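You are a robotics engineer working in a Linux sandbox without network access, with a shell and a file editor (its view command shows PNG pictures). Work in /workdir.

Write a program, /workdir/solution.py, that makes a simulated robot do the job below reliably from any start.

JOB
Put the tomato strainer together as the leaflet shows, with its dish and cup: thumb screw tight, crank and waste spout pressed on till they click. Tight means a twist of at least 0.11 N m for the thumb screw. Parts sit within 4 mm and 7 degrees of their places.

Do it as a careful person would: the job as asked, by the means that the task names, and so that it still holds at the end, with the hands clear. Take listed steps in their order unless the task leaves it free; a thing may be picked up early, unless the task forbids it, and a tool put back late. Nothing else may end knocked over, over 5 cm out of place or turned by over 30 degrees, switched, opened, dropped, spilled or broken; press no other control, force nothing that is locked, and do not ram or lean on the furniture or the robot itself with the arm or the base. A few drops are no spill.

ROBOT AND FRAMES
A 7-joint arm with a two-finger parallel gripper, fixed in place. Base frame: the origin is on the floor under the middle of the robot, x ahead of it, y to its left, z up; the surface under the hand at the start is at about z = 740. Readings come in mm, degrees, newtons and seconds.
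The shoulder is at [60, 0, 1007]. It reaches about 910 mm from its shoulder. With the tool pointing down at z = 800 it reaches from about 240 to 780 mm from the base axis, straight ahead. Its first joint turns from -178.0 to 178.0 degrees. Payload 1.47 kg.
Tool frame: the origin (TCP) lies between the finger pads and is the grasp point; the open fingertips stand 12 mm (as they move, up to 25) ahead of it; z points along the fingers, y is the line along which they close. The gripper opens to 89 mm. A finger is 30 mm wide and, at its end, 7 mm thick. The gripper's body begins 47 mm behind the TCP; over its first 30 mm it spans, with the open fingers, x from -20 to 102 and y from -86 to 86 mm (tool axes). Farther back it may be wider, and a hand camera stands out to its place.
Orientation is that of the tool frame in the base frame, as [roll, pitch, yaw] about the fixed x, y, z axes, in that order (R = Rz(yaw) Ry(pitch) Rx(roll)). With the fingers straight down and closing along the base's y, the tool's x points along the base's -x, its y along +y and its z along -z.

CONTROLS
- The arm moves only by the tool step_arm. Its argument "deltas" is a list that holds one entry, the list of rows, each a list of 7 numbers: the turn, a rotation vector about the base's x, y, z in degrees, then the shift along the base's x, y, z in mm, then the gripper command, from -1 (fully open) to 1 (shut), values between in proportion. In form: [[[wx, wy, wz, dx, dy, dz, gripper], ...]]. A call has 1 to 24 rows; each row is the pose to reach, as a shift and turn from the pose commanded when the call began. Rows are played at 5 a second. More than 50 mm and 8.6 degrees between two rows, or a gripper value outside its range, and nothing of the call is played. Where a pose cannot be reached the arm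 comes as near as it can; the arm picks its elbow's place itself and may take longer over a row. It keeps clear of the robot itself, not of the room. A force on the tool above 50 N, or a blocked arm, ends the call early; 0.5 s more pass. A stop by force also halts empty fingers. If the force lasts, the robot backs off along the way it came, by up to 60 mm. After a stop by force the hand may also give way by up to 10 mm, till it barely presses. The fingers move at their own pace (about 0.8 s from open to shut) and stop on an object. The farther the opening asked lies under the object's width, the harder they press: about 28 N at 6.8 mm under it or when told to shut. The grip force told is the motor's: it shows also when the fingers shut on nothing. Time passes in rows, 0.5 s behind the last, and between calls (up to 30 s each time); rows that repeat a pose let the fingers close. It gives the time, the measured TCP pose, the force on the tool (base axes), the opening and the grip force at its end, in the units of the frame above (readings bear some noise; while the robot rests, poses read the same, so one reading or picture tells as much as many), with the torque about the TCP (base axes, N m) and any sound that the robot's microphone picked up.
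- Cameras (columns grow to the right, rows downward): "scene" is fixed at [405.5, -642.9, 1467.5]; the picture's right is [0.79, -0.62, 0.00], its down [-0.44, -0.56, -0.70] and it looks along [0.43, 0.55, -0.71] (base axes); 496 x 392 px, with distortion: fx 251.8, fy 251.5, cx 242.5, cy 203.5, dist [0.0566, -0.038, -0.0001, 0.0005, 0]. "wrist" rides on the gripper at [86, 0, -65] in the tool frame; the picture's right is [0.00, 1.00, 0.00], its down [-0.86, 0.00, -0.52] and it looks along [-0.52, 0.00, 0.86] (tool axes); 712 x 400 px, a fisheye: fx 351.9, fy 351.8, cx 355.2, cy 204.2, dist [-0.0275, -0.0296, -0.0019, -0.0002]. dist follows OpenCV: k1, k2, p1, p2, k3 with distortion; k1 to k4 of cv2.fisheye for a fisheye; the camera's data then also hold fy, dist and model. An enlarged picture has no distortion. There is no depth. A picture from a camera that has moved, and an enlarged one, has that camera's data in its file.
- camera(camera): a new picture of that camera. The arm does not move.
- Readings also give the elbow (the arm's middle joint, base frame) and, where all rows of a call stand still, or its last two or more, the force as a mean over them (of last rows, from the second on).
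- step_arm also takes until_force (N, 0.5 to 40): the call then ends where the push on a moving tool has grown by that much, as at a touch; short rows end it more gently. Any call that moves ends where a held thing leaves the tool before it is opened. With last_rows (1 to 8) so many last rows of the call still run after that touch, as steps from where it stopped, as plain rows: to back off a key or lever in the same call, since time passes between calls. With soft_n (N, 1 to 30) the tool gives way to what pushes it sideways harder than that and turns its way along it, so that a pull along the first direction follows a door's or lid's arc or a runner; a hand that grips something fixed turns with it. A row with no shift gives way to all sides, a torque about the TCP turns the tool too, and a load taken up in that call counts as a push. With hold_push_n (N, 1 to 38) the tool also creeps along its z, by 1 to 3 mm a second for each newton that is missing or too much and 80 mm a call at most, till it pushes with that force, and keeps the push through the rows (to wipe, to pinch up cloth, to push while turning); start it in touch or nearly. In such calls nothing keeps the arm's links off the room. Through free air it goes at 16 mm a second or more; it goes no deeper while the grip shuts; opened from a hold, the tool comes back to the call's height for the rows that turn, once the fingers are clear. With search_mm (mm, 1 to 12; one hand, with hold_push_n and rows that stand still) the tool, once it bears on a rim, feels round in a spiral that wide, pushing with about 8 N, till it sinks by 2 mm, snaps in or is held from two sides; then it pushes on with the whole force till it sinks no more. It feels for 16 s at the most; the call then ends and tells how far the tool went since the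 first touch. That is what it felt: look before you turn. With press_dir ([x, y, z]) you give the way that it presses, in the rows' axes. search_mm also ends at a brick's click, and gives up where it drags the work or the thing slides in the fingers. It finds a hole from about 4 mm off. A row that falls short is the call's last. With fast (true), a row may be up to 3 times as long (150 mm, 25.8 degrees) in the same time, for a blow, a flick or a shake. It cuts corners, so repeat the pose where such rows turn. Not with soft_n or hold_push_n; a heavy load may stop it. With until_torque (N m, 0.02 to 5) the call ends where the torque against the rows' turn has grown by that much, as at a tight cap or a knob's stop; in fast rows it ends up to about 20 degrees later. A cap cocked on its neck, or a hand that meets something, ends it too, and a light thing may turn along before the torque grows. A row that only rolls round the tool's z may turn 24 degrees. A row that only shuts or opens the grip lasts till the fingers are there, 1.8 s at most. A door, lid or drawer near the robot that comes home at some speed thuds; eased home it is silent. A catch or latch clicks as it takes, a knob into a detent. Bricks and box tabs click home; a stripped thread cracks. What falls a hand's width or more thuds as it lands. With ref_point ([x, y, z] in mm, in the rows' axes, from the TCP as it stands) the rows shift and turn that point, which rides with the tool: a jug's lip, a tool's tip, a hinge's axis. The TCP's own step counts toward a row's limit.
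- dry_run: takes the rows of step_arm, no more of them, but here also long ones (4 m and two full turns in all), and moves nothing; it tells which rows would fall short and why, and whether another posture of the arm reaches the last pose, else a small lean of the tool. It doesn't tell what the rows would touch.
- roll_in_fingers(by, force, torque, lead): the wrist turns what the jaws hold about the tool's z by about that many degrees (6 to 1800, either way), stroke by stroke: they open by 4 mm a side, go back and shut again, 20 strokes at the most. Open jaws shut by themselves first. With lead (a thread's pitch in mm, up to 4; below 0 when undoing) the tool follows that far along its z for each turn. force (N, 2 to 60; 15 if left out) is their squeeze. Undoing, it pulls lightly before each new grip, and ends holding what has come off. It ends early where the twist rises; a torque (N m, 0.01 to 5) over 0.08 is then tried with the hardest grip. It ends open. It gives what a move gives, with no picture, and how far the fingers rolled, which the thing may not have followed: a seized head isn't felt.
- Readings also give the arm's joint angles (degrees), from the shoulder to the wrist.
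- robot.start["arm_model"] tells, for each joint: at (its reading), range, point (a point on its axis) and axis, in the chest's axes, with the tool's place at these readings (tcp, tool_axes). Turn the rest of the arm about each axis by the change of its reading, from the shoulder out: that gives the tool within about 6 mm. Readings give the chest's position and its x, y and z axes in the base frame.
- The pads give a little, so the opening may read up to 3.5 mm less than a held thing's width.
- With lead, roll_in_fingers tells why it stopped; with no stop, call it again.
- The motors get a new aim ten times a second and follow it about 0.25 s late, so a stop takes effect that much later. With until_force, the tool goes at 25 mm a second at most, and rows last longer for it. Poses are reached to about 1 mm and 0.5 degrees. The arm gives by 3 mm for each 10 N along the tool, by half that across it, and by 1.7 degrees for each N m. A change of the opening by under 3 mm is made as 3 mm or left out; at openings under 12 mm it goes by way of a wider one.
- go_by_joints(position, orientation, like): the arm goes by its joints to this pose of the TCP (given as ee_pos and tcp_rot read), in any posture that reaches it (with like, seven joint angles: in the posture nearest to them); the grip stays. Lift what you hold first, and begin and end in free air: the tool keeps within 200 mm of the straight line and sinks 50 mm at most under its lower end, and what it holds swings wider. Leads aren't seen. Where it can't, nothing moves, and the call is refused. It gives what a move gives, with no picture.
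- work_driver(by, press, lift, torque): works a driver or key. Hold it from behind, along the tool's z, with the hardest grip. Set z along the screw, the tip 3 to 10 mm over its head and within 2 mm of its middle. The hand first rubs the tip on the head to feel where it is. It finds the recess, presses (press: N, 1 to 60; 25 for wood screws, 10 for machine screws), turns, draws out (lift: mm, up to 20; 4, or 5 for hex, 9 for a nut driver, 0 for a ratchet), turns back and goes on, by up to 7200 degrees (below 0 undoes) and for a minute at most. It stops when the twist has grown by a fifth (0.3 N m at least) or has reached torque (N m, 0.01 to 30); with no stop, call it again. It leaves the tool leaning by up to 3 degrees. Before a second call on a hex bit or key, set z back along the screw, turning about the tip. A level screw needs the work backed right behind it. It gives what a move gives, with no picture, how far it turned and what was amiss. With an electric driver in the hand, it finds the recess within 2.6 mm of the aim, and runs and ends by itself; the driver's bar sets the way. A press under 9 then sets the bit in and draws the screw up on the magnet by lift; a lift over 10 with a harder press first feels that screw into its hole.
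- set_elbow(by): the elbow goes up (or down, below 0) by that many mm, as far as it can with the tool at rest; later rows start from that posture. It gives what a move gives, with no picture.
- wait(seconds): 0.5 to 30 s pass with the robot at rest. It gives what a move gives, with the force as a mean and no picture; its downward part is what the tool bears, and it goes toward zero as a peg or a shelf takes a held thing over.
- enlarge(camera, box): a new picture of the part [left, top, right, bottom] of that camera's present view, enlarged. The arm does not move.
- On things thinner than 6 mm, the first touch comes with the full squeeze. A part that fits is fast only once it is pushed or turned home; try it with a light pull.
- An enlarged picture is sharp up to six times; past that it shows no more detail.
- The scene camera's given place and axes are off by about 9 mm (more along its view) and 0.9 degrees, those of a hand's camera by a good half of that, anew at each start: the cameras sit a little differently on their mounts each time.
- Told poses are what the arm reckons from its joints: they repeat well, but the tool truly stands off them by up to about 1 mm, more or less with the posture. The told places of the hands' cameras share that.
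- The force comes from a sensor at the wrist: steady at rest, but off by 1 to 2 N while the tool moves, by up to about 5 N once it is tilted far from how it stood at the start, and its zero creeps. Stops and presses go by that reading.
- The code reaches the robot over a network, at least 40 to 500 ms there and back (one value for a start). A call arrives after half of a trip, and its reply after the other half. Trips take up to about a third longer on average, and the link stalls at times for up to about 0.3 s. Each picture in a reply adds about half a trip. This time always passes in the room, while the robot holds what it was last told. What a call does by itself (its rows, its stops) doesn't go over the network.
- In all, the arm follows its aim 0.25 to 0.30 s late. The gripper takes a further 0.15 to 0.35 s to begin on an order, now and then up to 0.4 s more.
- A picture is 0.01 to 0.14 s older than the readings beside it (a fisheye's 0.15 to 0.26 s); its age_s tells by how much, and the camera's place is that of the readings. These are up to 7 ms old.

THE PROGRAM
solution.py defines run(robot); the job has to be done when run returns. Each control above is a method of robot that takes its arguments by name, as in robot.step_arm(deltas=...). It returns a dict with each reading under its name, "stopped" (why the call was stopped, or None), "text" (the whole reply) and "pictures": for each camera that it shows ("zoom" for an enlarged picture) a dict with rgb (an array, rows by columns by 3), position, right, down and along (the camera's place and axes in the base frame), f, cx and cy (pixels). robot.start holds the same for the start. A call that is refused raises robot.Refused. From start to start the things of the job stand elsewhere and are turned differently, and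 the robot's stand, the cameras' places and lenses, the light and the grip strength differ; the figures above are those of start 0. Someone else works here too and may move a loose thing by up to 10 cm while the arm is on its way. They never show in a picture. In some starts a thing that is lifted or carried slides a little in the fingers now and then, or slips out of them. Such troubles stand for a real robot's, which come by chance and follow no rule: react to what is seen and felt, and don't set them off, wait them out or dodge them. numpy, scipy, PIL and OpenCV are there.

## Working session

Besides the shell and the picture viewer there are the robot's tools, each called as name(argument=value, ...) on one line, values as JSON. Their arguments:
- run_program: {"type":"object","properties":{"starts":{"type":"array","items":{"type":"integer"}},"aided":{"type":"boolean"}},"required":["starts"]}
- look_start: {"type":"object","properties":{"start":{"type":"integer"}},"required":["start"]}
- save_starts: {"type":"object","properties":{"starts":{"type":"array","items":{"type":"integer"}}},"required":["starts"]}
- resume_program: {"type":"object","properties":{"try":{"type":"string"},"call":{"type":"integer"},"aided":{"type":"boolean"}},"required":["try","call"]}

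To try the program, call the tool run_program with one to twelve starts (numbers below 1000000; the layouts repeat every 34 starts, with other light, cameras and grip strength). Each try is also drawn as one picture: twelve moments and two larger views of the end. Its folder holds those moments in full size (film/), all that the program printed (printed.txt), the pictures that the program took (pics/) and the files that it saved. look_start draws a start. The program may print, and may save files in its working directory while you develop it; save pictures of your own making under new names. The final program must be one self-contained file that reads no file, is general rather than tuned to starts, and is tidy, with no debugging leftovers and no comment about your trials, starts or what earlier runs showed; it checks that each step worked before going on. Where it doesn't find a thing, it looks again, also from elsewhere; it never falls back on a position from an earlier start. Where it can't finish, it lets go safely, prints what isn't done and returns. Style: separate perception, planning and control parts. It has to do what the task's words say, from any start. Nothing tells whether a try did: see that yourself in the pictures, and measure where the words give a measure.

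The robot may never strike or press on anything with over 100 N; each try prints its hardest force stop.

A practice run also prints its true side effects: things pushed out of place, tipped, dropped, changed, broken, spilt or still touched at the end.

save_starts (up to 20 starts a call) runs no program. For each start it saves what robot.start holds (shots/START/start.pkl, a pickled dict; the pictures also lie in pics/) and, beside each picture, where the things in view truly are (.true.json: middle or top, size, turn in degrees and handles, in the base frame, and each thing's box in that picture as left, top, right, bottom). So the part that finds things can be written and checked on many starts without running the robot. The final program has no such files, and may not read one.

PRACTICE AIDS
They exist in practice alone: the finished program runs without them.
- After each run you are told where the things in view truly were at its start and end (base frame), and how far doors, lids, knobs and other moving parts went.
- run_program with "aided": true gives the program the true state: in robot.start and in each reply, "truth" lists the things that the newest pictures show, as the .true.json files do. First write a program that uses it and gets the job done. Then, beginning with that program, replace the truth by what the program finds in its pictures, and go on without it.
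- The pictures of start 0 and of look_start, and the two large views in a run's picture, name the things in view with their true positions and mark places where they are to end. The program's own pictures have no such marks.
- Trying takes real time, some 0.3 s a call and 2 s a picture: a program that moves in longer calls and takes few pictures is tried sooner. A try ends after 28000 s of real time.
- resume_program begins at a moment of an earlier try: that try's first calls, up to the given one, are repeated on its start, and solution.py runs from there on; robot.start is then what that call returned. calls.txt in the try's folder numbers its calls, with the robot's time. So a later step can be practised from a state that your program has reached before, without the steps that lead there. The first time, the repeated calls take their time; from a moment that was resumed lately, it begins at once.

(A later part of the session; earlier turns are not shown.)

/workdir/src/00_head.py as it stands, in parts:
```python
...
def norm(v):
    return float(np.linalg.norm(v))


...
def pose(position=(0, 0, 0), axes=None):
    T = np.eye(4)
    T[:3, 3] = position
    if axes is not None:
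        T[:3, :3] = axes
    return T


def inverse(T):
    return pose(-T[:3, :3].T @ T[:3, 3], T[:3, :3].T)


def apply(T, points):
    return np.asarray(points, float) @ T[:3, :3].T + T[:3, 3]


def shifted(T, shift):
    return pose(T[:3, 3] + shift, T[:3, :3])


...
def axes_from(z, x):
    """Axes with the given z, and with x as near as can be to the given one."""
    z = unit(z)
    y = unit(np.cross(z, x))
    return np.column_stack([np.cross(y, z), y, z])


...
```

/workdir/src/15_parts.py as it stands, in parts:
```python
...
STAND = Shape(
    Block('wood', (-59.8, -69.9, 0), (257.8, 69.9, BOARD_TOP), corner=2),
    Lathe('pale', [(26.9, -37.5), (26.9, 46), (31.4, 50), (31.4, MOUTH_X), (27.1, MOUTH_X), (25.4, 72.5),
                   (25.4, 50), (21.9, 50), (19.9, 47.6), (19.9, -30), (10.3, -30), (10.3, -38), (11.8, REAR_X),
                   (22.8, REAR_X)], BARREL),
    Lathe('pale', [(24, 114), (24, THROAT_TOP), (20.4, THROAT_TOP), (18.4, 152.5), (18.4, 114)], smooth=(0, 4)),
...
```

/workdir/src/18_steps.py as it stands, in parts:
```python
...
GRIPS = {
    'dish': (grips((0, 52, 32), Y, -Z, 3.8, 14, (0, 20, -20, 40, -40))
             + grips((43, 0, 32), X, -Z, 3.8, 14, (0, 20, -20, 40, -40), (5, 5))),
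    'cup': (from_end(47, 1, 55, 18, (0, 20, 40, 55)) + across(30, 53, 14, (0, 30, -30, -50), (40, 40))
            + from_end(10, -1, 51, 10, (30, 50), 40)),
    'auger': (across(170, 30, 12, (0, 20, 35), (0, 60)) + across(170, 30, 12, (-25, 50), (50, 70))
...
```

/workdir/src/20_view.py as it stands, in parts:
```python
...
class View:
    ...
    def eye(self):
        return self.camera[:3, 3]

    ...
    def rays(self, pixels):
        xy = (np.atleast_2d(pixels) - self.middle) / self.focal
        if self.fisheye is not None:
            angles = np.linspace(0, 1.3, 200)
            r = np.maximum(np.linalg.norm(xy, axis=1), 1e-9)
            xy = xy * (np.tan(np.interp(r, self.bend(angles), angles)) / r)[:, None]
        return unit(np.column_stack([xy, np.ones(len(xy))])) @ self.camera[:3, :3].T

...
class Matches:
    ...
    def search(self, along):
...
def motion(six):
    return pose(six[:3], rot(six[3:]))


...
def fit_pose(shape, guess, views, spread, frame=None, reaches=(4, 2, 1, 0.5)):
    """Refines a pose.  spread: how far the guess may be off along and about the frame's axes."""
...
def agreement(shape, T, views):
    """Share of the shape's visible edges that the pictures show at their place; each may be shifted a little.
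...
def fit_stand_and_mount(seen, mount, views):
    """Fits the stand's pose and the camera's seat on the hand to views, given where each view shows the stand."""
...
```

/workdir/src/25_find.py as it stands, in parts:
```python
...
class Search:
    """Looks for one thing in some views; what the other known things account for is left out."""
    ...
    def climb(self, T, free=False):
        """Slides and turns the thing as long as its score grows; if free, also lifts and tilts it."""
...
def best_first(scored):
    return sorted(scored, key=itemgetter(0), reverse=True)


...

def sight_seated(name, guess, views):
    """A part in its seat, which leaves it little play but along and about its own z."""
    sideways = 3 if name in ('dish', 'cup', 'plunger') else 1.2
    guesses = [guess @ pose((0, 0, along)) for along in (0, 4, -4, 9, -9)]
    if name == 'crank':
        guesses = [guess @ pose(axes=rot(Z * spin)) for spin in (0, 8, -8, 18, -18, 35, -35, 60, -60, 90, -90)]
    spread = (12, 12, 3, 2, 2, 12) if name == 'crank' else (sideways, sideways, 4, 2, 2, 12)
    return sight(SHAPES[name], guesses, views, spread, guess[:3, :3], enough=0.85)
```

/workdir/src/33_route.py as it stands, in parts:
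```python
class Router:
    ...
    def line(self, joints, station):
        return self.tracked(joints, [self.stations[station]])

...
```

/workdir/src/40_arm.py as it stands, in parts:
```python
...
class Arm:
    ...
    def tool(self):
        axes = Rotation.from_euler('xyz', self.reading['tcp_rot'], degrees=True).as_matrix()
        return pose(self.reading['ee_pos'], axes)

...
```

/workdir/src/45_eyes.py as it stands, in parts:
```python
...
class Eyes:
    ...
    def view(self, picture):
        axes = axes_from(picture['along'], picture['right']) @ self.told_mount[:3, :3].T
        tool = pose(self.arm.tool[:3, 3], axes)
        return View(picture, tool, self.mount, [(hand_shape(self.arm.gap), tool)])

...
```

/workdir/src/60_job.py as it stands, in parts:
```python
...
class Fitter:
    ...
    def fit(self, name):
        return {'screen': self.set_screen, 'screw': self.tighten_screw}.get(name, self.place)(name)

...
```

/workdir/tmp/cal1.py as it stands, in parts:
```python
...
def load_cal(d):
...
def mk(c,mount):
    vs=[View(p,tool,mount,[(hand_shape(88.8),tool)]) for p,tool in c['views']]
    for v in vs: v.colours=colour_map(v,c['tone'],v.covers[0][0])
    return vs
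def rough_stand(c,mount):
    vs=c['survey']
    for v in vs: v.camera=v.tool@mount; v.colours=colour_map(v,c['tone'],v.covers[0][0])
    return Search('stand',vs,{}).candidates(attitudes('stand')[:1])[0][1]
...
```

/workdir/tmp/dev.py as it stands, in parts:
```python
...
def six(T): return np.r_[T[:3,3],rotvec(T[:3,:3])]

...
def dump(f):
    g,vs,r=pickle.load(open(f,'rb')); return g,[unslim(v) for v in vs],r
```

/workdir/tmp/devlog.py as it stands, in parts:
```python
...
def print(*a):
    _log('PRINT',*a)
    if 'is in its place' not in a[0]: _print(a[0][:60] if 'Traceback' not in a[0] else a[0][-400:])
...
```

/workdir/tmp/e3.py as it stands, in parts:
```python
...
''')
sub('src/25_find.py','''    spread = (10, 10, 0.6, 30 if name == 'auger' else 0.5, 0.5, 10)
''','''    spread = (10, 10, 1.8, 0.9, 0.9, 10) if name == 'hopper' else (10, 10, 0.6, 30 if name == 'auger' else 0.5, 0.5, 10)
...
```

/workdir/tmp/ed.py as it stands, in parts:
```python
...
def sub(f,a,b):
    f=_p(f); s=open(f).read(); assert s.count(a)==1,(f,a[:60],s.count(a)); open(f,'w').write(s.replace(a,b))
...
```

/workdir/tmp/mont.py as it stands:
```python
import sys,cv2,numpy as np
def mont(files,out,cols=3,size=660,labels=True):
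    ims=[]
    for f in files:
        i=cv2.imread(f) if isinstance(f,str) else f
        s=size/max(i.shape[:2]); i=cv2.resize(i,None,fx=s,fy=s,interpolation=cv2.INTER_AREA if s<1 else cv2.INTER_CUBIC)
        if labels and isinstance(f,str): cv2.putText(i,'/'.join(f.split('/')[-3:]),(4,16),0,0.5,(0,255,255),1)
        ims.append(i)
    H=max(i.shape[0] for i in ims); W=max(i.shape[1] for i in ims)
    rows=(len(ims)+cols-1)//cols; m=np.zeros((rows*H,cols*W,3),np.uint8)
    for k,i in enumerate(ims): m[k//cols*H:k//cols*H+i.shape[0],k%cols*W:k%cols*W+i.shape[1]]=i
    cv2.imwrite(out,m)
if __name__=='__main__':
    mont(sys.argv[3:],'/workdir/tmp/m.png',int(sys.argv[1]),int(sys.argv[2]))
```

```bash
cd /workdir && cut -c1-220 runs/044_start77/log.txt | grep -v SHORT | sed -n '/STEP fit spout/,/STEP fit hopper/p' | grep -v -E "lying [a-z]* q=0.[0-5]" | head -90; grep -h "TRUTH moved rest" runs/*/log.txt -l
```

```text
[413 1034s] STEP fit spout cpu 105
[419 1044s]    seated screen q=0.56 offsets [1.8 0.8 3.8] in stand [ 51.8  -0.7 106.5] err [ 2.2  0.1 -1.1] (true [570.0, 113.0, 844.0] 0.0/91)
[419 1044s]   grasp spout cost 29 #0 [ 365. -291.  802.] lean 0>-139 face -94
[424 1053s]    lying spout q=0.98 moved [-3.4 -1.8 -0.4] 0deg err [ 0.1 -1.2 -0.4] (true [362.0, -290.0, 786.0] -9.0/90)
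[424 1053s]   grasp spout cost 29 #0 [ 362. -293.  802.] lean 0>-95 face -95
[428 1062s]   took spout gap 41.4 26.8
[430 1064s]    TRUTH moved rest [380.0, -48.0, 763.0] -> [381.0, -50.0, 786.0] -94.0 5
[430 1064s]    held spout q=0.98 gap 41.4 change [-1.9  0.1  1.2  0.   5.   0.1] err [ 0.3 -1.5 -0.9] (true [362.0, -289.0, 830.0] -94.0/85)
[430 1064s]    carry line [ 362. -290.] h69 > [ 514. -221.] h44 > [574.  24.] h124
[431 1070s]    step_arm stopped in row 4: the held thing left the tool; the commanded pose is now the measured one [] F [-0.4 -0.6 -0.2] gap 0.0
[431 1070s] PRINT Trouble with the spout: the spout slipped out of the fingers.
[431 1070s]  search spout [ 455.7 -222.9  812.6] 0
[437 1081s]    TRUTH moved rest [381.0, -50.0, 786.0] -> [415.0, -36.0, 763.0] -94.0 0
[446 1097s]    lying spout q=0.96 moved [-0.4  0.1  0. ] 1deg err [ 0.9 -0.8  0.1] (true [400.0, -272.0, 786.0] -4.0/90)
[446 1097s]    lying spout q=0.96 moved [-1.1 -0.1  0.1] 1deg err [ 1.  -0.8  0.1] (true [400.0, -272.0, 786.0] -4.0/90)
[446 1097s]    lying spout q=0.95 moved [-0.4  0.4  0.9] 1deg err [ 1.1 -1.1 -0.5] (true [400.0, -272.0, 786.0] -4.0/90)
[446 1097s]    lying spout q=0.96 moved [0.8 0.2 1. ] 2deg err [ 0.9 -0.8  0.1] (true [400.0, -272.0, 786.0] -4.0/90)
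[446 1097s]    lying spout q=0.95 moved [-0.   0.3  1. ] 0deg err [ 1.1 -1.1 -0.5] (true [400.0, -272.0, 786.0] -4.0/90)
[446 1097s]    lying spout q=0.96 moved [ 2.7 50.3  0.8] 179deg err [ 1.1 -1.1 -0.6] (true [400.0, -272.0, 786.0] -4.0/90)
[446 1097s]    anyhow spout q=0.96 z [-0.06, -1.0, 0.0] err [ 0.9 -0.8  0.1] (true [400.0, -272.0, 786.0] -4.0/90)
[446 1097s]    confirm spout [ 402.9 -248.   786. ] True
[454 1116s]    seated screen q=0.71 offsets [2.8 0.8 2.1] in stand [ 52.8  -0.1 104.5] err [ 1.3 -1.  -1.6] (true [570.0, 113.0, 844.0] 0.0/91)
[454 1116s]   grasp spout cost 17 #0 [ 401. -275.  802.] lean 0>-94 face -94
[459 1127s]    lying spout q=0.98 moved [-0.1  0.  -0.1] 0deg err [ 0.9 -0.8 -0.1] (true [400.0, -272.0, 786.0] -4.0/90)
[459 1127s]   grasp spout cost 18 #0 [ 401. -275.  802.] lean 0>-94 face -94
[463 1137s]   took spout gap 36.1 27.8
[465 1138s]    held spout q=0.95 gap 36.1 change [ 0.1  0.   0.2 -0.   0.2  0.1] err [ 1.2 -1.5 -0.2] (true [400.0, -271.0, 830.0] 177.0/90)
[465 1138s]    carry line [ 401. -272.] h72 > [ 474. -196.] h36 > [571.  24.] h126
[469 1145s]    stand from here [ 0.1 -0.3 -0.1]
[472 1149s]    held spout q=0.98 gap 35.3 change [-0.3 -0.1 -1.9 -0.   1.   0.2] err [ 1.6 -0.6 -0.5] (true [570.0, 24.0, 842.0] 7.0/91)
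[473 1159s]    step_arm None ['heard: snap'] F [-0.8 -6.9  0.3] gap 35.3
[473 1159s]   push spout True short by 0.5 [571.  42. 856.] lean 3>90 face -90 F [-0.8 -6.9  0.3] gap 35.3 j [  8.  16.  -4. 116.   6.  48.  90.]
[477 1164s]    seated spout q=0.97 offsets [0.8 0.2 0.2] in stand [149.6  -0.6 101.4] err [ 2.  -0.8 -0.8] (true [569.0, 46.0, 841.0] 11.0/92)
[477 1164s] STEP level_spout spout cpu 126
[482 1180s]    step_arm stopped in row 17: force  [] F [-0.8  0.4 -0.3] gap 0.0
[491 1194s]    seated spout q=1.00 offsets [2.5 2.  0.6] in stand [151.4   0.5 102.6] err [ 2.2 -1.6  0.6] (true [570.0, 45.0, 841.0] 9.0/92)
[491 1194s]   grasp spout cost 16 #0 [572.  41. 857.] lean 2>90 face -90
[495 1202s]    lying spout q=0.97 moved [-0.8  0.7 -1.1] 0deg err [ 1.5 -0.8 -0.6] (true [570.0, 45.0, 841.0] 9.0/92)
[495 1202s]   grasp spout cost 16 #0 [572.  42. 856.] lean 2>90 face -90
[498 1210s]   took spout gap 35.3 28.1
[506 1231s]    step_arm stopped in row 19: force  [] F [-0.3  0.2 -0.3] gap 0.0
[515 1243s]    seated spout q=1.00 offsets [2.1 2.9 1. ] in stand [151.    0.6 103.4] err [ 1.3 -1.2  0.6] (true [571.0, 45.0, 842.0] 3.0/91)
[515 1243s]   levelled True [ 2.   0.7 -1.9]
[515 1243s] PRINT The spout is in its place.
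[515 1243s] STEP keep dish cpu 128
[517 1245s]    seated dish q=0.67 offsets [0.1 1.  1.3] in stand [124.4   1.3  14.1] err [ 1.6 -1.4 -0. ] (true [571.0, 97.0, 775.0] 90.0/0)
[517 1245s] STEP keep cup cpu 128
[519 1247s]    seated cup q=1.00 offsets [0.3 0.4 0.1] in stand [211.8   0.3  14.3] err [ 2.1 -0.9 -0. ] (true [570.0, 9.0, 780.0] 138.0/0)
[519 1247s] STEP fit hopper cpu 128
runs/044_start77/log.txt
```

```bash
cd /workdir && python3 tmp/mont.py 3 600 runs/044_start77/o0424_lying_spout.jpg runs/044_start77/o0430_held_spout.jpg runs/044_start77/o0459_lying_spout.jpg; python3 - <<'EOF'
import re,glob,collections
d=collections.defaultdict(list)
for f in sorted(glob.glob('/workdir/runs/0[34]*_start*/log.txt')):
    g=None
    for l in open(f):
        m=re.search(r'grasp (\w+) cost \d+ #(\d+)',l)
        if m: g=m.group(2)
        m=re.search(r'took (\w+) gap ([\d.]+) ([\d.]+)',l)
        if m and float(m.group(3))>2.5 and f>='/workdir/runs/036': d[m.group(1),int(g or -1)].append(float(m.group(2)))
exec(open('/workdir/tmp/dev.py').read())
for k in sorted(d):
    v=np.array(d[k]); w=GRIPS[k[0]][k[1]].width if k[1]<len(GRIPS[k[0]]) else 0
    print(k,len(v),w,np.sort(v-w)[[0,len(v)//2,-min(2,len(v)),-1]].round(1))
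EOF
```

```text
('auger', 0) 45 30 [-30.    0.7   0.8   0.9]
('auger', 32) 1 10 [0. 0. 0. 0.]
('bushing', 0) 38 31 [-1.5 -1.  -0.5  0.6]
('crank', 8) 1 6.7 [0. 0. 0. 0.]
('crank', 12) 1 6.7 [0.1 0.1 0.1 0.1]
('crank', 44) 31 6.7 [-6.7  0.1  0.1  0.2]
('crank', 45) 1 6.7 [0.1 0.1 0.1 0.1]
('crank', 46) 4 6.7 [0.  0.1 0.1 0.1]
('crank', 48) 2 6.7 [0.  0.1 0.  0.1]
('crank', 54) 2 6.7 [0.  0.2 0.  0.2]
('crank', 72) 1 22 [0.1 0.1 0.1 0.1]
('crank', 813) 1 22 [0. 0. 0. 0.]
('cup', 0) 22 55 [-0.9 -0.1  0.6  0.7]
('cup', 1) 17 55 [-1.   0.1  0.5  0.6]
('cup', 2) 1 55 [0.6 0.6 0.6 0.6]
('cup', 3) 1 55 [0.4 0.4 0.4 0.4]
('cup', 16) 1 53 [0.4 0.4 0.4 0.4]
('dish', 0) 7 3.8 [-1.1 -1.  -0.9 -0.9]
('dish', 1) 18 3.8 [-1.2 -1.  -0.8 -0.8]
('dish', 20) 12 3.8 [-1.2 -1.  -0.9 -0.9]
('hopper', 0) 14 5 [0.1 1.2 1.5 1.8]
('hopper', 1) 15 5 [0.1 1.  1.5 1.5]
('hopper', 2) 5 5 [0.9 1.3 1.5 1.7]
('hopper', 4) 1 5 [1.4 1.4 1.4 1.4]
('hopper', 5) 4 5 [0.9 1.3 1.3 1.4]
('hopper', 6) 4 5 [1.4 1.7 1.7 1.8]
('hopper', 9) 7 5 [1.7 1.8 1.8 1.9]
('hopper', 13) 2 5 [1.4 1.5 1.4 1.5]
('plunger', 0) 9 31.5 [-0.4  0.1  0.2  0.2]
('plunger', 1) 4 31.5 [-0.4 -0.1 -0.1  0.1]
('plunger', 2) 31 31.5 [-0.3  0.1  0.2  0.2]
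('plunger', 4) 4 31.5 [0.  0.2 0.2 0.2]
('plunger', 16) 1 31.5 [-0.3 -0.3 -0.3 -0.3]
('plunger', 18) 1 31.5 [-0.4 -0.4 -0.4 -0.4]
('plunger', 19) 3 31.5 [-0.2 -0.1 -0.1  0.1]
('plunger', 29) 1 22 [-0.5 -0.5 -0.5 -0.5]
('plunger', 32) 1 22 [-0.4 -0.4 -0.4 -0.4]
('plunger', 36) 1 22 [-0.5 -0.5 -0.5 -0.5]
('plunger', 39) 1 22 [-0.9 -0.9 -0.9 -0.9]
('screen', 0) 46 38 [-1.4  0.   0.4  0.5]
('screen', 40) 1 26 [1.8 1.8 1.8 1.8]
('screw', 3) 2 24.5 [0.1 0.3 0.1 0.3]
('screw', 5) 12 24.5 [-0.5  0.2  0.3  0.4]
('screw', 7) 18 24.5 [-0.6  0.2  0.5  0.5]
('screw', 16) 1 24.5 [0.3 0.3 0.3 0.3]
('screw', 17) 3 24.5 [-0.5  0.2  0.2  0.3]
('screw', 18) 1 24.5 [0. 0. 0. 0.]
('screw', 40) 4 38 [0.  0.1 0.1 0.1]
('screw', 41) 2 38 [0. 0. 0. 0.]
('screw', 42) 7 38 [-0.1  0.   0.1  0.1]
('screw', 45) 4 38 [0.  0.1 0.1 0.1]
('screw', 46) 1 38 [-0.2 -0.2 -0.2 -0.2]
('screw', 68) 2 5.6 [-0.5 -0.3 -0.5 -0.3]
('screw', 82) 1 24.5 [0.5 0.5 0.5 0.5]
('spout', 0) 48 36 [-36.   -0.3   0.1   5.4]
```

View /workdir/tmp/m.png

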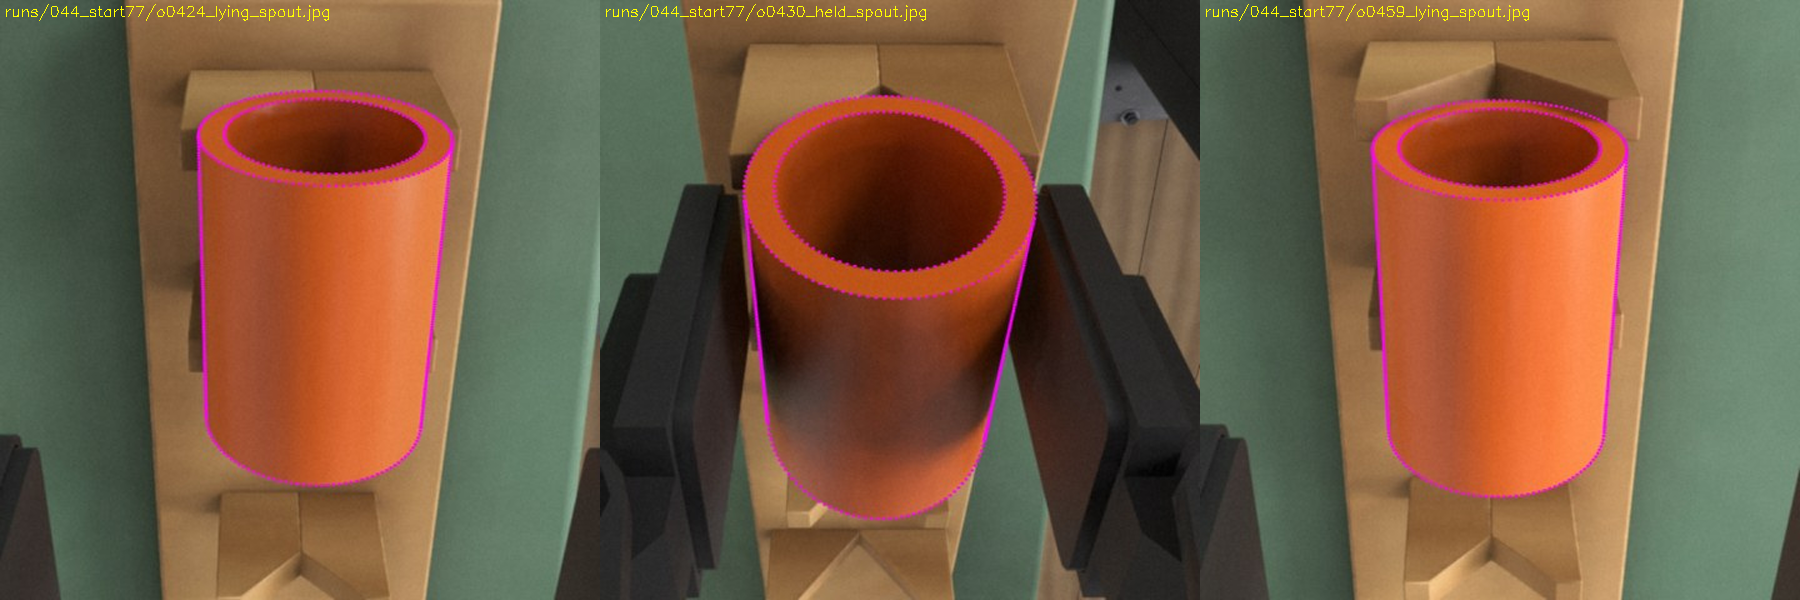

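```bash
cd /workdir && cat > tmp/cr.py <<'EOF'
exec(open('/workdir/tmp/dev.py').read())
g,vs,r=dump('runs/044_start77/d0446_any_spout.pkl')
T=r[1]; print(six(T))
ims=[]
for v in vs:
    im=v.rgb[:,:,::-1].copy()
    c=apply(T,(0,0,25)); ax=T[:3,2]; side=np.cross(Z,ax)
    ims.append(im)
for i,im in enumerate(ims): cv2.imwrite(f'tmp/cr{i}.png',im)
EOF
python3 tmp/cr.py; python3 tmp/mont.py 3 640 tmp/cr0.png tmp/cr1.png tmp/cr2.png; ls runs/044_start77/film | head -20
```

```text
[ 402.52 -247.83  786.03   89.25  -11.22    5.6 ]
00_0s.png
01_42s.png
02_84s.png
03_131s.png
04_202s.png
05_279s.png
06_430s.png
07_634s.png
08_861s.png
09_1007s.png
10_1180s.png
11_1353s.png
```

View /workdir/tmp/m.png

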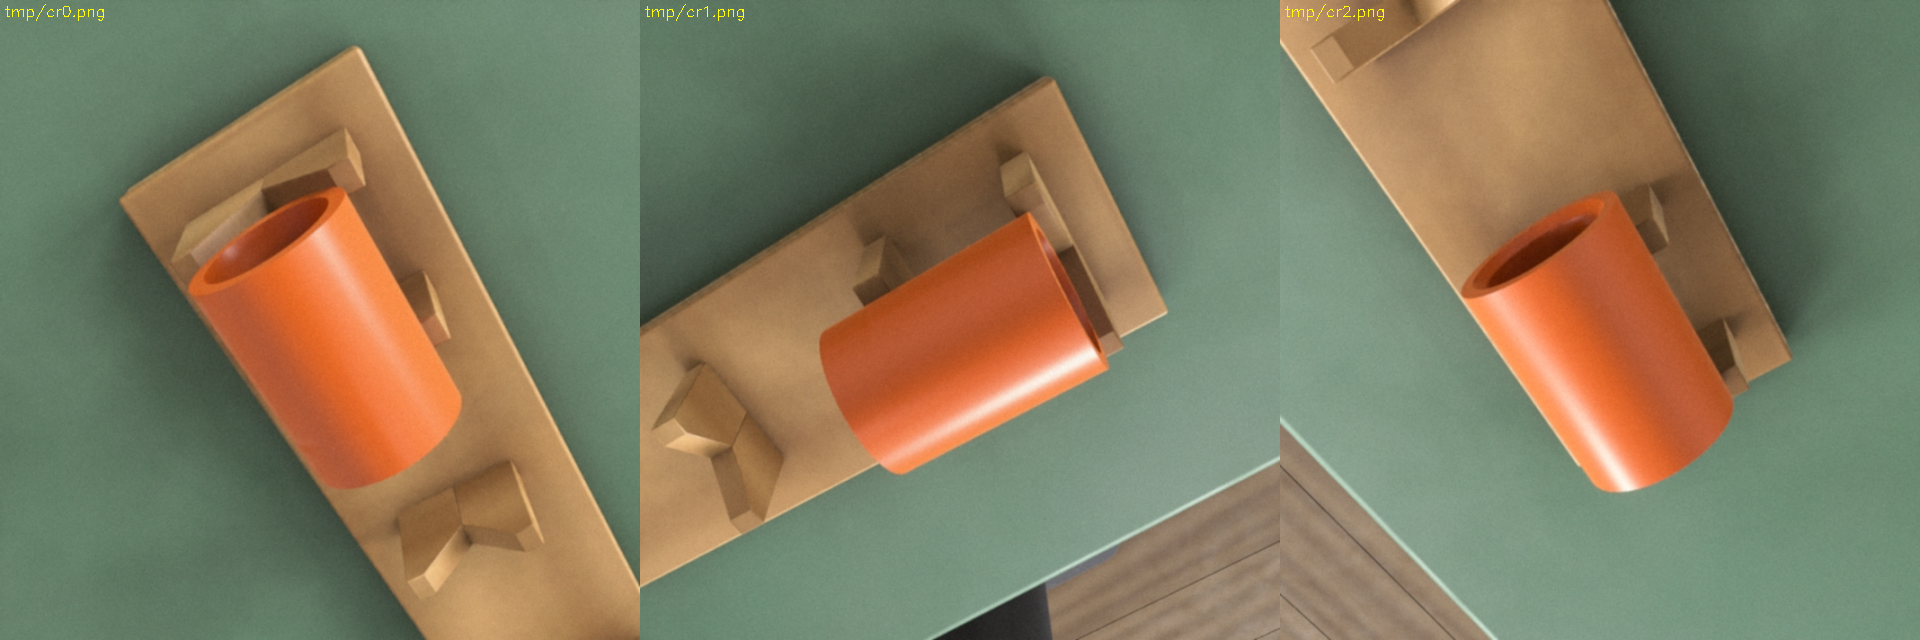

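```bash
cd /workdir && python3 - <<'EOF'
import cv2,numpy as np
def crop(f,x0,y0,w,s=5):
    im=cv2.imread(f)[y0:y0+w,x0:x0+w]; im=cv2.resize(im,None,fx=s,fy=s,interpolation=cv2.INTER_CUBIC)
    im=cv2.convertScaleAbs(im,alpha=1.8,beta=-110)
    for k in range(0,w,20):
        cv2.line(im,(k*s,0),(k*s,8),(255,255,255)); cv2.putText(im,str(x0+k),(k*s,20),0,0.4,(255,255,255))
        cv2.line(im,(0,k*s),(8,k*s),(255,255,255)); cv2.putText(im,str(y0+k),(10,k*s+5),0,0.4,(255,255,255))
    return im
print(cv2.imread('tmp/cr0.png').shape,cv2.imread('tmp/cr1.png').shape)
cv2.imwrite('tmp/m.png',np.hstack([crop('tmp/cr0.png',310,120,140),crop('tmp/cr1.png',370,140,140)]))
EOF
```

```text
(712, 712, 3) (712, 712, 3)
```

View /workdir/tmp/m.png

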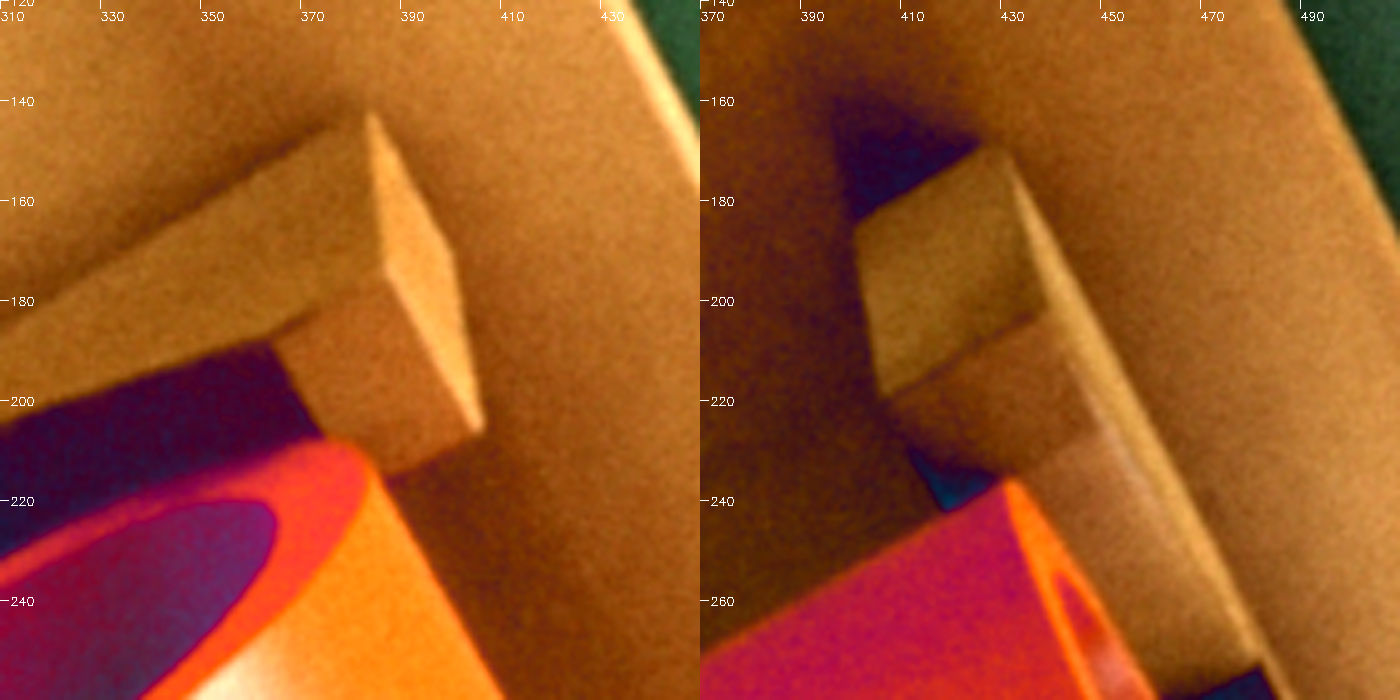

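```bash
cd /workdir && cat >> tmp/cr.py <<'EOF'
F=pose(c,axes_from(Z,ax))
def tri(p0,p1,mirror):
    A=np.zeros((3,3)); b=np.zeros(3)
    for k,(v,p) in enumerate(((vs[0],p0),(vs[1],p1))):
        o=apply(inverse(F),v.eye); d=v.rays([p])[0]@F[:3,:3]
        if mirror and k: o=o*(1,-1,1); d=d*(1,-1,1)
        M=np.eye(3)-np.outer(d,d); A+=M; b+=M@o
        L=(o,d)
    x=np.linalg.solve(A,b); return x, norm(M@(x-o))
for p0,p1 in (((387,174),(439,202)),((406.5,206),(406,220)),((364,187),(451,224))):
    print(tri(p0,p1,0),tri(p0,p1,1))
EOF
python3 tmp/cr.py; cat src/17_arm.py | sed -n 1,143p
```

```text
[ 402.52 -247.83  786.03   89.25  -11.22    5.6 ]
(array([  15.88,   -8.46, -111.88]), 9.009980291668588) (array([ 29.05, -21.3 ,  -6.65]), 0.19079822350323558)
(array([   5.11,   -8.73, -114.2 ]), 8.98262630515813) (array([ 22.38, -21.45,  -7.15]), 0.10735000962391605)
(array([ 19.76,  -6.05, -81.81]), 6.268879366979475) (array([ 29.12, -16.7 ,  -6.82]), 0.14815411460959674)
# =============================================================================
# Models: the arm and its hand
# =============================================================================

SHOULDER = np.array([60.0, 0.0, 1007.0])
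UPPER_ARM = np.array([52.5, 0.0, 293.0])
FOREARM = np.array([-77.5, 0.0, 342.5])
WRIST_TO_TCP = np.array([-76.0, 0.0, 247.0])
JOINT_RANGE = np.array([[-175, 175], [-116, 118], [-175, 175], [-3, 181], [-175, 175], [-95, 178], [-175, 175]])
FULL_OPENING = 88.8


def about(axis, radians):
    """A stack of rotations about one axis."""
    return Rotation.from_rotvec(np.multiply.outer(np.atleast_1d(radians), axis)).as_matrix()


def elbow_and_wrist(joints):
    q = np.radians(np.atleast_2d(joints)).T
    upper = about(Z, q[0]) @ about(Y, q[1]) @ about(Z, q[2])
    elbow = SHOULDER + upper @ UPPER_ARM
    return elbow, elbow + upper @ about(Y, q[3]) @ FOREARM


def arm_chain(joints):
    """The tool's pose, and each joint's axis with a point on it."""
    T, axes, points = pose(SHOULDER), [], []
    links = (0 * Z, 0 * Z, UPPER_ARM, FOREARM, 0 * Z, WRIST_TO_TCP, 0 * Z)
    for axis, angle, link in zip((Z, Y, Z, Y, Z, Y, Z), joints, links):
        axes.append(T[:3, :3] @ axis)
        points.append(T[:3, 3])
        T = T @ pose(axes=rot(axis * angle)) @ pose(link)
    return T * (-1, -1, 1, 1), np.array(axes), np.array(points)


def tool_pose(joints):
    return arm_chain(joints)[0]


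def followed(joints, tool):
    """The joint angles with which the arm goes on from those to a near tool pose; None where it can't."""
    for _ in range(8):
        T, axes, points = arm_chain(joints)
        if is_near(T, tool, 1, 0.7):
            return joints
        J = np.hstack([np.radians(np.cross(axes, T[:3, 3] - points)), 3 * axes]).T
        error = np.r_[(tool - T)[:3, 3], 3 * rotvec(tool[:3, :3] @ T[:3, :3].T)]
        joints = np.clip(joints + J.T @ np.linalg.solve(J @ J.T + 0.02 * np.eye(6), error), *JOINT_RANGE.T)
    return None


def postures(tool, margin=4.0):
    """All joint angles that reach a tool pose, one for each step of the last joint."""
    q7 = np.radians(np.arange(-172.0, 173.0, 4.0))
    hand = tool[:3, :3] @ about(Z, -q7 - np.pi)
    span = tool[:3, 3] - hand @ WRIST_TO_TCP - SHOULDER
    a, b = norm(UPPER_ARM), norm(FOREARM)
    cosine = ((span ** 2).sum(1) - a * a - b * b) / (2 * a * b)
    q4 = np.arccos(np.clip(cosine, -1, 1)) + np.arctan2(*UPPER_ARM[::2]) - np.arctan2(*FOREARM[::2])
    in_forearm = about(Y, -q4) @ UPPER_ARM + FOREARM
    in_hand = np.einsum('nji,nj->ni', hand, span)
    ratio = in_forearm[:, 2] / np.hypot(in_hand[:, 0], in_hand[:, 2])
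    solvable = (np.abs(cosine) < 0.985) & (np.abs(ratio) < 1)
    found = []
    for side in (1, -1):
        q6 = side * np.arccos(np.clip(ratio, -1, 1)) - np.arctan2(in_hand[:, 0], in_hand[:, 2])
        between = np.einsum('nij,nj->ni', about(Y, q6), in_hand)
        q5 = np.arctan2(in_forearm[:, 1], in_forearm[:, 0]) - np.arctan2(between[:, 1], between[:, 0])
        upper = hand @ about(Y, -q6) @ about(Z, -q5) @ about(Y, -q4)
        for lean in (1, -1):
            q1 = np.arctan2(lean * upper[:, 1, 2], lean * upper[:, 0, 2])
            q2 = lean * np.arccos(np.clip(upper[:, 2, 2], -1, 1))
            q3 = np.arctan2(lean * upper[:, 2, 1], -lean * upper[:, 2, 0])
            found.append(np.column_stack([q1, q2, q3, q4, q5, q6, q7])[solvable])
    q = np.degrees(np.vstack(found))
    q[:, [0, 2, 4]] = wrapped(q[:, [0, 2, 4]])
    q[:, 5] = wrapped(q[:, 5] - 40) + 40
    return q[np.all((q > JOINT_RANGE[:, 0] + margin) & (q < JOINT_RANGE[:, 1] - margin), axis=1)]


def awkwardness(joints):
    """Small for a posture with the elbow up, the wrist bent but not flipped, and the joints away from their ends."""
    joints = np.atleast_2d(joints)
    elbow, wrist = elbow_and_wrist(joints)
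    side = unit(np.cross(Z, wrist - SHOULDER))
    up = unit(np.cross(wrist - SHOULDER, side))
    swivel = np.degrees(np.arctan2(((elbow - SHOULDER) * side).sum(1), ((elbow - SHOULDER) * up).sum(1)))
    room = np.minimum(joints - JOINT_RANGE[:, 0], JOINT_RANGE[:, 1] - joints)
    return (np.abs(swivel) + np.maximum(25 - room, 0).sum(1) + np.maximum(60 - joints[:, 3], 0)
            + 0.3 * np.abs(joints[:, 2]) + 0.15 * np.abs(joints[:, 4]) + 0.5 * np.maximum(25 - np.abs(joints[:, 5]), 0))


def is_cramped(joints):
    """Whether a joint is near the end of its range."""
    margin = np.array([15, 15, 15, 13, 20, 40, 15])
    return bool(np.any((joints < JOINT_RANGE[:, 0] + margin) | (joints > JOINT_RANGE[:, 1] - margin)))


def best_posture(tool):
    """The handiest joint angles for a tool pose, or None where it is out of reach."""
    found = postures(tool)
    if len(found) == 0:
        return None
    cost = awkwardness(found)
    return found[cost.argmin()] if cost.min() < 90 else None


def fingertip(opening):
    """How far the fingertips stand ahead of the TCP."""
    return float(np.sqrt(53.0 ** 2 - (opening / 2 - 10.5) ** 2)) - 28.5


def hand_shape(opening):
    tip, gap = fingertip(opening), opening / 2
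    solids = [Block('pale', (-27, -54, -80), (27, 54, -47), corner=15)]
    for side in (pose(), pose(axes=rot(Z * 180))):
        solids += [Block('black', (-15.6, gap - 0.2, tip - 41), (15.6, gap + 6.3, tip), side),
                   Block('black', (-8, gap + 6, tip - 41), (8, gap + 13, tip - 9), side),
                   Block('black', (-14, gap, tip - 56), (14, gap + 20, tip - 38), side),
                   Block('black', (-14, gap, tip - 62), (14, gap + 32, tip - 51), side),
                   Block('black', (-13, gap, tip - 90), (13, 54 + 0.72 * gap, tip - 59), side)]
    return Shape(*solids)


BACK_OF_HAND = Shape(Block('pale', (-38, -54, -165), (38, 54, -80), corner=25),
                     Block('pale', (-58, -15, -125), (-35, 15, -82)),
                     Block('black', (36, -12, -135), (100, 12, -95)),
                     Block('black', (75, -20, -106), (116, 20, -62)),
                     rod('pale', (45, -290), (45, -165))).skin(16)


@lru_cache(None)
def hand_skin(opening):
    hand = hand_shape(opening)
    return np.vstack([hand.points, hand.skin(8), BACK_OF_HAND])


def tool_axes(facing, lean=0.0, towards=None):
    """Fingers down with the camera's side facing that heading, then swung up towards a heading."""
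    towards = facing if towards is None else towards
    return rot(bearing(towards - 90) * lean) @ axes_from(-Z, bearing(facing))
```

```bash
cd /workdir && cp -r src src_bak30 && cat > tmp/cal2.py <<'EOF'
exec(open('/workdir/tmp/cal1.py').read().split("if __name__")[0])
def sight_stand(guess,view):
    rough=Search('stand',[view],{}).climb(guess)[1]
    best=0.0,guess
    for T in [guess]+[shifted(rough,view.camera[:3,2]*d) for d in (0,9,-9,18,-18)]:
        T=fit_pose(STAND,T,[view],(6,6,6,1,1,2),reaches=(6,4,2,1))
        best=best_first([best,(agreement(STAND,T,[view]),T)])[0]
        if best[0]>0.78: break
    return best
def new(c,mount):
    stand=rough_stand(c,mount); vs=mk(c,mount); log=[]
    for k in range(2):
        for v in vs: v.camera=v.tool@mount
        fits=[sight_stand(stand,v) for v in vs]; log.append([f[0] for f in fits])
        good=[(T,v) for (q,T),v in zip(fits,vs) if q>0.75*max(f[0] for f in fits)]
        stand,mount=fit_stand_and_mount([g[0] for g in good],mount,[g[1] for g in good])
    return stand,mount,log[0],[agreement(STAND,stand,[v]) for v in vs]
rng=np.random.default_rng(int(sys.argv[1]))
for d in sys.argv[2:]:
    c=load_cal('runs/'+d); t=time.time()
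    T0,m0,a0,a=new(c,c['told']); print(d,six(T0),six(inverse(c['told'])@m0),np.array(a0),np.array(a),f'{time.time()-t:.1f}s',flush=True)
    for dz in (-24,-16,16,24):
        m=m0@motion(np.r_[rng.normal(0,5,2),dz,rng.normal(0,0.5,3)]); t=time.time()
        T,m1,a0,a=new(c,m); print('   ',dz,six(inverse(T0)@T),six(inverse(m0)@m1),np.array(a0),f'{min(a):.2f} {time.time()-t:.1f}s',flush=True)
EOF
export OMP_NUM_THREADS=1; (python3 tmp/cal2.py 0 044_start69 044_start83 044_start87 044_start77 > tmp/c1.txt 2>&1 &) ; python3 tmp/cal2.py 1 044_start82 041_start35 041_start36 044_start71 > tmp/c2.txt 2>&1; sleep 15; cat tmp/c1.txt tmp/c2.txt
```

```text
044_start69 [670.01 170.08 742.87  -0.07  -0.03 -89.97] [  5.67  -1.01 -20.83   0.1   -0.31   0.01] [0.5  0.39 0.91 0.85 0.96] [0.84 0.89 0.91 0.86 0.95] 4.9s
    -24 [ 0.  0.  0. -0.  0. -0.] [ 0.01  0.   -0.    0.   -0.    0.  ] [0.84 0.36 0.91 0.48 0.29] 0.84 5.5s
    -16 [ 0. -0.  0.  0.  0.  0.] [ 0.  0. -0.  0. -0. -0.] [0.52 0.31 0.91 0.85 0.95] 0.84 5.3s
    16 [-0.   -0.   -0.    0.   -0.    0.01] [-0.01 -0.   -0.    0.    0.   -0.01] [0.5  0.9  0.91 0.53 0.96] 0.84 4.9s
    24 [-0.  0. -0. -0.  0. -0.] [ 0. -0.  0. -0. -0.  0.] [0.39 0.39 0.91 0.86 0.96] 0.84 4.8s
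044_start83 [569.32 218.97 740.1   -0.09  -0.01 -90.06] [ -2.88   5.5  -10.18   0.58  -0.42   0.09] [0.88 0.83 0.93 0.89 0.94] [0.88 0.81 0.93 0.89 0.93] 3.9s
    -24 [-0.  0.  0.  0.  0. -0.] [ 0.  0. -0.  0. -0.  0.] [0.46 0.24 0.93 0.89 0.36] 0.81 4.9s
    -16 [ 0.  0.  0. -0.  0. -0.] [ 0.  0. -0. -0. -0.  0.] [0.88 0.83 0.93 0.9  0.94] 0.81 3.4s
    16 [-0.  0. -0.  0. -0.  0.] [ 0. -0. -0. -0. -0.  0.] [0.87 0.83 0.93 0.89 0.94] 0.81 3.6s
    24 [-0.    0.01 -0.   -0.    0.   -0.01] [ 0.01 -0.01  0.   -0.   -0.    0.01] [0.37 0.28 0.93 0.4  0.53] 0.81 5.5s
044_start87 [569.7  220.49 740.21  -0.     0.08 -89.97] [ -2.86  -1.77 -11.5    0.07   0.16  -0.3 ] [0.86 0.87 0.92 0.88 0.96] [0.86 0.89 0.93 0.9  0.95] 3.9s
    -24 [-0. -0.  0.  0. -0.  0.] [-0.  0. -0.  0.  0. -0.] [0.42 0.26 0.93 0.89 0.96] 0.86 4.6s
    -16 [-0. -0.  0.  0. -0.  0.] [-0.  0. -0.  0.  0. -0.] [0.66 0.39 0.93 0.89 0.96] 0.86 4.8s
    16 [-0. -0. -0.  0. -0.  0.] [-0. -0.  0.  0.  0. -0.] [0.45 0.31 0.93 0.88 0.96] 0.86 4.4s
    24 [ 0. -0. -0.  0. -0.  0.] [-0.01  0.    0.    0.    0.   -0.  ] [0.4  0.31 0.93 0.38 0.96] 0.86 4.7s
044_start77 [571.49 220.38 739.98   0.17  -0.02 -90.03] [-7.59  4.28  9.25 -0.13  0.12 -0.09] [0.81 0.71 0.88 0.86 0.87] [0.82 0.71 0.83 0.88 0.87] 4.6s
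    -24 [-0. -0.  0. -0. -0.  0.] [-0.01  0.   -0.    0.    0.   -0.  ] [0.46 0.71 0.88 0.59 0.45] 0.71 6.0s
    -16 [-0.  0. -0.  0. -0.  0.] [-0.  0.  0.  0.  0.  0.] [0.43 0.65 0.88 0.87 0.87] 0.71 4.8s
    16 [-0.  0. -0.  0.  0. -0.] [-0.  0.  0.  0.  0.  0.] [0.57 0.33 0.88 0.49 0.87] 0.71 5.1s
    24 [-0.    0.01 -0.   -0.   -0.   -0.01] [-0.01 -0.    0.   -0.    0.    0.01] [0.39 0.26 0.88 0.34 0.44] 0.71 5.9s
044_start82 [569.42  70.14 740.17  -0.04   0.08 -90.01] [-4.07  1.21 -4.3   0.1  -0.14 -0.31] [0.86 0.82 0.89 0.73 0.95] [0.87 0.82 0.89 0.73 0.95] 4.4s
    -24 [ 0.    0.01  0.01 -0.    0.   -0.01] [ 0.02 -0.01 -0.02 -0.   -0.01  0.01] [0.43 0.2  0.55 0.5  0.96] 0.73 5.5s
    -16 [-0. -0.  0. -0.  0. -0.] [ 0.  0. -0. -0. -0.  0.] [0.86 0.82 0.89 0.73 0.96] 0.73 4.3s
    16 [-0. -0. -0.  0. -0.  0.] [-0. -0.  0.  0.  0. -0.] [0.86 0.46 0.89 0.55 0.95] 0.73 4.6s
    24 [-0. -0. -0.  0. -0.  0.] [-0.01 -0.    0.    0.    0.   -0.  ] [0.42 0.3  0.89 0.41 0.95] 0.73 4.6s
041_start35 [668.55 170.15 739.85  -0.13   0.01 -89.97] [ 0.98 -0.76 -2.32 -0.46 -0.03 -0.06] [0.88 0.88 0.9  0.85 0.95] [0.87 0.87 0.9  0.74 0.95] 3.7s
    -24 [ 0. -0.  0.  0.  0.  0.] [ 0.  0. -0.  0. -0. -0.] [0.28 0.42 0.9  0.84 0.34] 0.74 5.1s
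    -16 [ 0. -0.  0. -0.  0. -0.] [ 0.  0. -0. -0. -0.  0.] [0.88 0.59 0.9  0.85 0.95] 0.74 4.5s
    16 [ 0.01  0.    0.   -0.    0.   -0.01] [ 0.03  0.   -0.    0.   -0.    0.  ] [0.41 0.33 0.9  0.85 0.16] 0.74 5.4s
    24 [ 0.  0. -0. -0.  0. -0.] [ 0.01 -0.    0.   -0.   -0.    0.  ] [0.34 0.25 0.9  0.32 0.5 ] 0.74 5.4s
041_start36 [618.91 220.24 740.68  -0.04   0.1  -90.04] [-5.04  0.77  0.11  0.39  0.5   0.11] [0.84 0.78 0.88 0.84 0.96] [0.85 0.77 0.88 0.74 0.95] 5.0s
    -24 [-0.  0. -0. -0. -0.  0.] [-0. -0.  0. -0.  0. -0.] [0.43 0.31 0.32 0.84 0.96] 0.74 5.9s
    -16 [ 0. -0. -0. -0. -0.  0.] [ 0.  0.  0.  0. -0. -0.] [0.84 0.55 0.88 0.84 0.96] 0.74 4.6s
    16 [ 0.  0. -0. -0.  0. -0.] [ 0.01 -0.    0.   -0.   -0.    0.  ] [0.6  0.3  0.88 0.84 0.51] 0.73 5.4s
    24 [-0. -0. -0.  0. -0.  0.] [-0.01  0.01  0.    0.    0.   -0.  ] [0.37 0.25 0.88 0.26 0.32] 0.73 6.2s
044_start71 [519.48 220.47 739.99  -0.01  -0.01 -89.94] [ -3.     3.56 -11.37  -0.47   0.3    0.64] [0.89 0.54 0.93 0.87 0.93] [0.89 0.9  0.93 0.89 0.93] 4.3s
    -24 [-0.  0.  0. -0.  0. -0.] [-0. -0. -0.  0. -0.  0.] [0.51 0.27 0.93 0.87 0.46] 0.89 5.0s
    -16 [ 0. -0.  0. -0.  0. -0.] [ 0.  0. -0.  0. -0.  0.] [0.89 0.42 0.93 0.87 0.93] 0.89 4.4s
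    16 [-0. -0. -0. -0. -0. -0.] [-0.  0.  0.  0. -0.  0.] [0.43 0.73 0.93 0.87 0.92] 0.89 4.2s
    24 [ 0.  0. -0. -0.  0.  0.] [ 0.01 -0.    0.   -0.   -0.   -0.  ] [0.38 0.28 0.93 0.48 0.53] 0.89 5.3s
```

```bash
cd /workdir && cat tmp/ed.py && cat > tmp/e1.py <<'EOF'
exec(open('/workdir/tmp/ed.py').read())
sub('src/25_find.py','''def sight_seated(name, guess, views):''','''def sight_stand(guess, view):
    """The stand in one view, whose camera may sit well off its told place, most of all along its view."""
    rough, best = Search('stand', [view], {}).climb(guess)[1], (0.0, guess)
    for T in [guess] + [shifted(rough, view.camera[:3, 2] * depth) for depth in (0, 9, -9, 18, -18)]:
        if best[0] < 0.78:
            T = fit_pose(STAND, T, [view], (6, 6, 6, 1, 1, 2), reaches=(6, 4, 2, 1))
            best = best_first([best, (agreement(STAND, T, [view]), T)])[0]
    return best


def sight_stand_and_mount(stand, mount, views):
    """The stand, and the camera's seat on the hand.  Views that agree badly at first join in a later round."""
    for _ in range(3):
        fits = [(*sight_stand(stand, view), view) for view in views]
        least = 0.75 * max(fit[0] for fit in fits)
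        seen, good = zip(*((T, view) for quality, T, view in fits if quality >= least))
        stand, mount = fit_stand_and_mount(seen, mount, good)
        for view in views:
            view.camera = view.tool @ mount
    return np.median([agreement(STAND, stand, [view]) for view in views]), stand, mount


def sight_seated(name, guess, views):''')
EOF
python3 tmp/e1.py; grep -n "def calibrate" -A16 src/50_hand.py
```

```text
def _p(f): return '/workdir/'+('src/' if f[0].isdigit() else '')+f+('' if '.' in f else '.py')
def sub(f,a,b):
    f=_p(f); s=open(f).read(); assert s.count(a)==1,(f,a[:60],s.count(a)); open(f,'w').write(s.replace(a,b))
def between(f,a,b,new):
    f=_p(f); s=open(f).read(); i=s.index(a); j=s.index(b,i+1) if b else len(s); open(f,'w').write(s[:i]+new+s[j:])
120:    def calibrate(self):
121-        """Measures the stand's place, and the camera's seat on the hand, from several sides."""
122-        stand, views, seen = self.room.places['stand'], [], []
123-        ahead = heading(stand[:3, 1])
124-        for target, distance, facing, lean in (((-10, 0, 110), 260, 90, 10), ((20, 0, 120), 230, 0, 0),
125-                                               ((90, 0, 30), 400, 0, 31), ((30, 0, 120), 260, 0, 55),
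126-                                               ((50, 0, 110), 250, -90, 0)):
127-            self.face(apply(stand, target), distance, ahead + facing, lean)
128-            points = STAND.points if distance > 300 else STAND.points[STAND.points[:, 0] < 100]
129-            view = self.eyes.close('stand', apply(stand, points))
130-            rough = Search('stand', self.eyes.tell_colours([view]), {}).climb(stand)[1]
131-            seen.append(fit_pose(STAND, rough, [view], (6, 6, 6, 1, 1, 2), reaches=(6, 4, 2, 1)))
132-            views.append(view)
133-        self.room.places['stand'], self.eyes.mount = fit_stand_and_mount(seen, self.eyes.mount, views)
134-
135-    def stand_from_here(self, near):
136-        """The stand's pose as this posture of the arm has it, seen round a point."""
```

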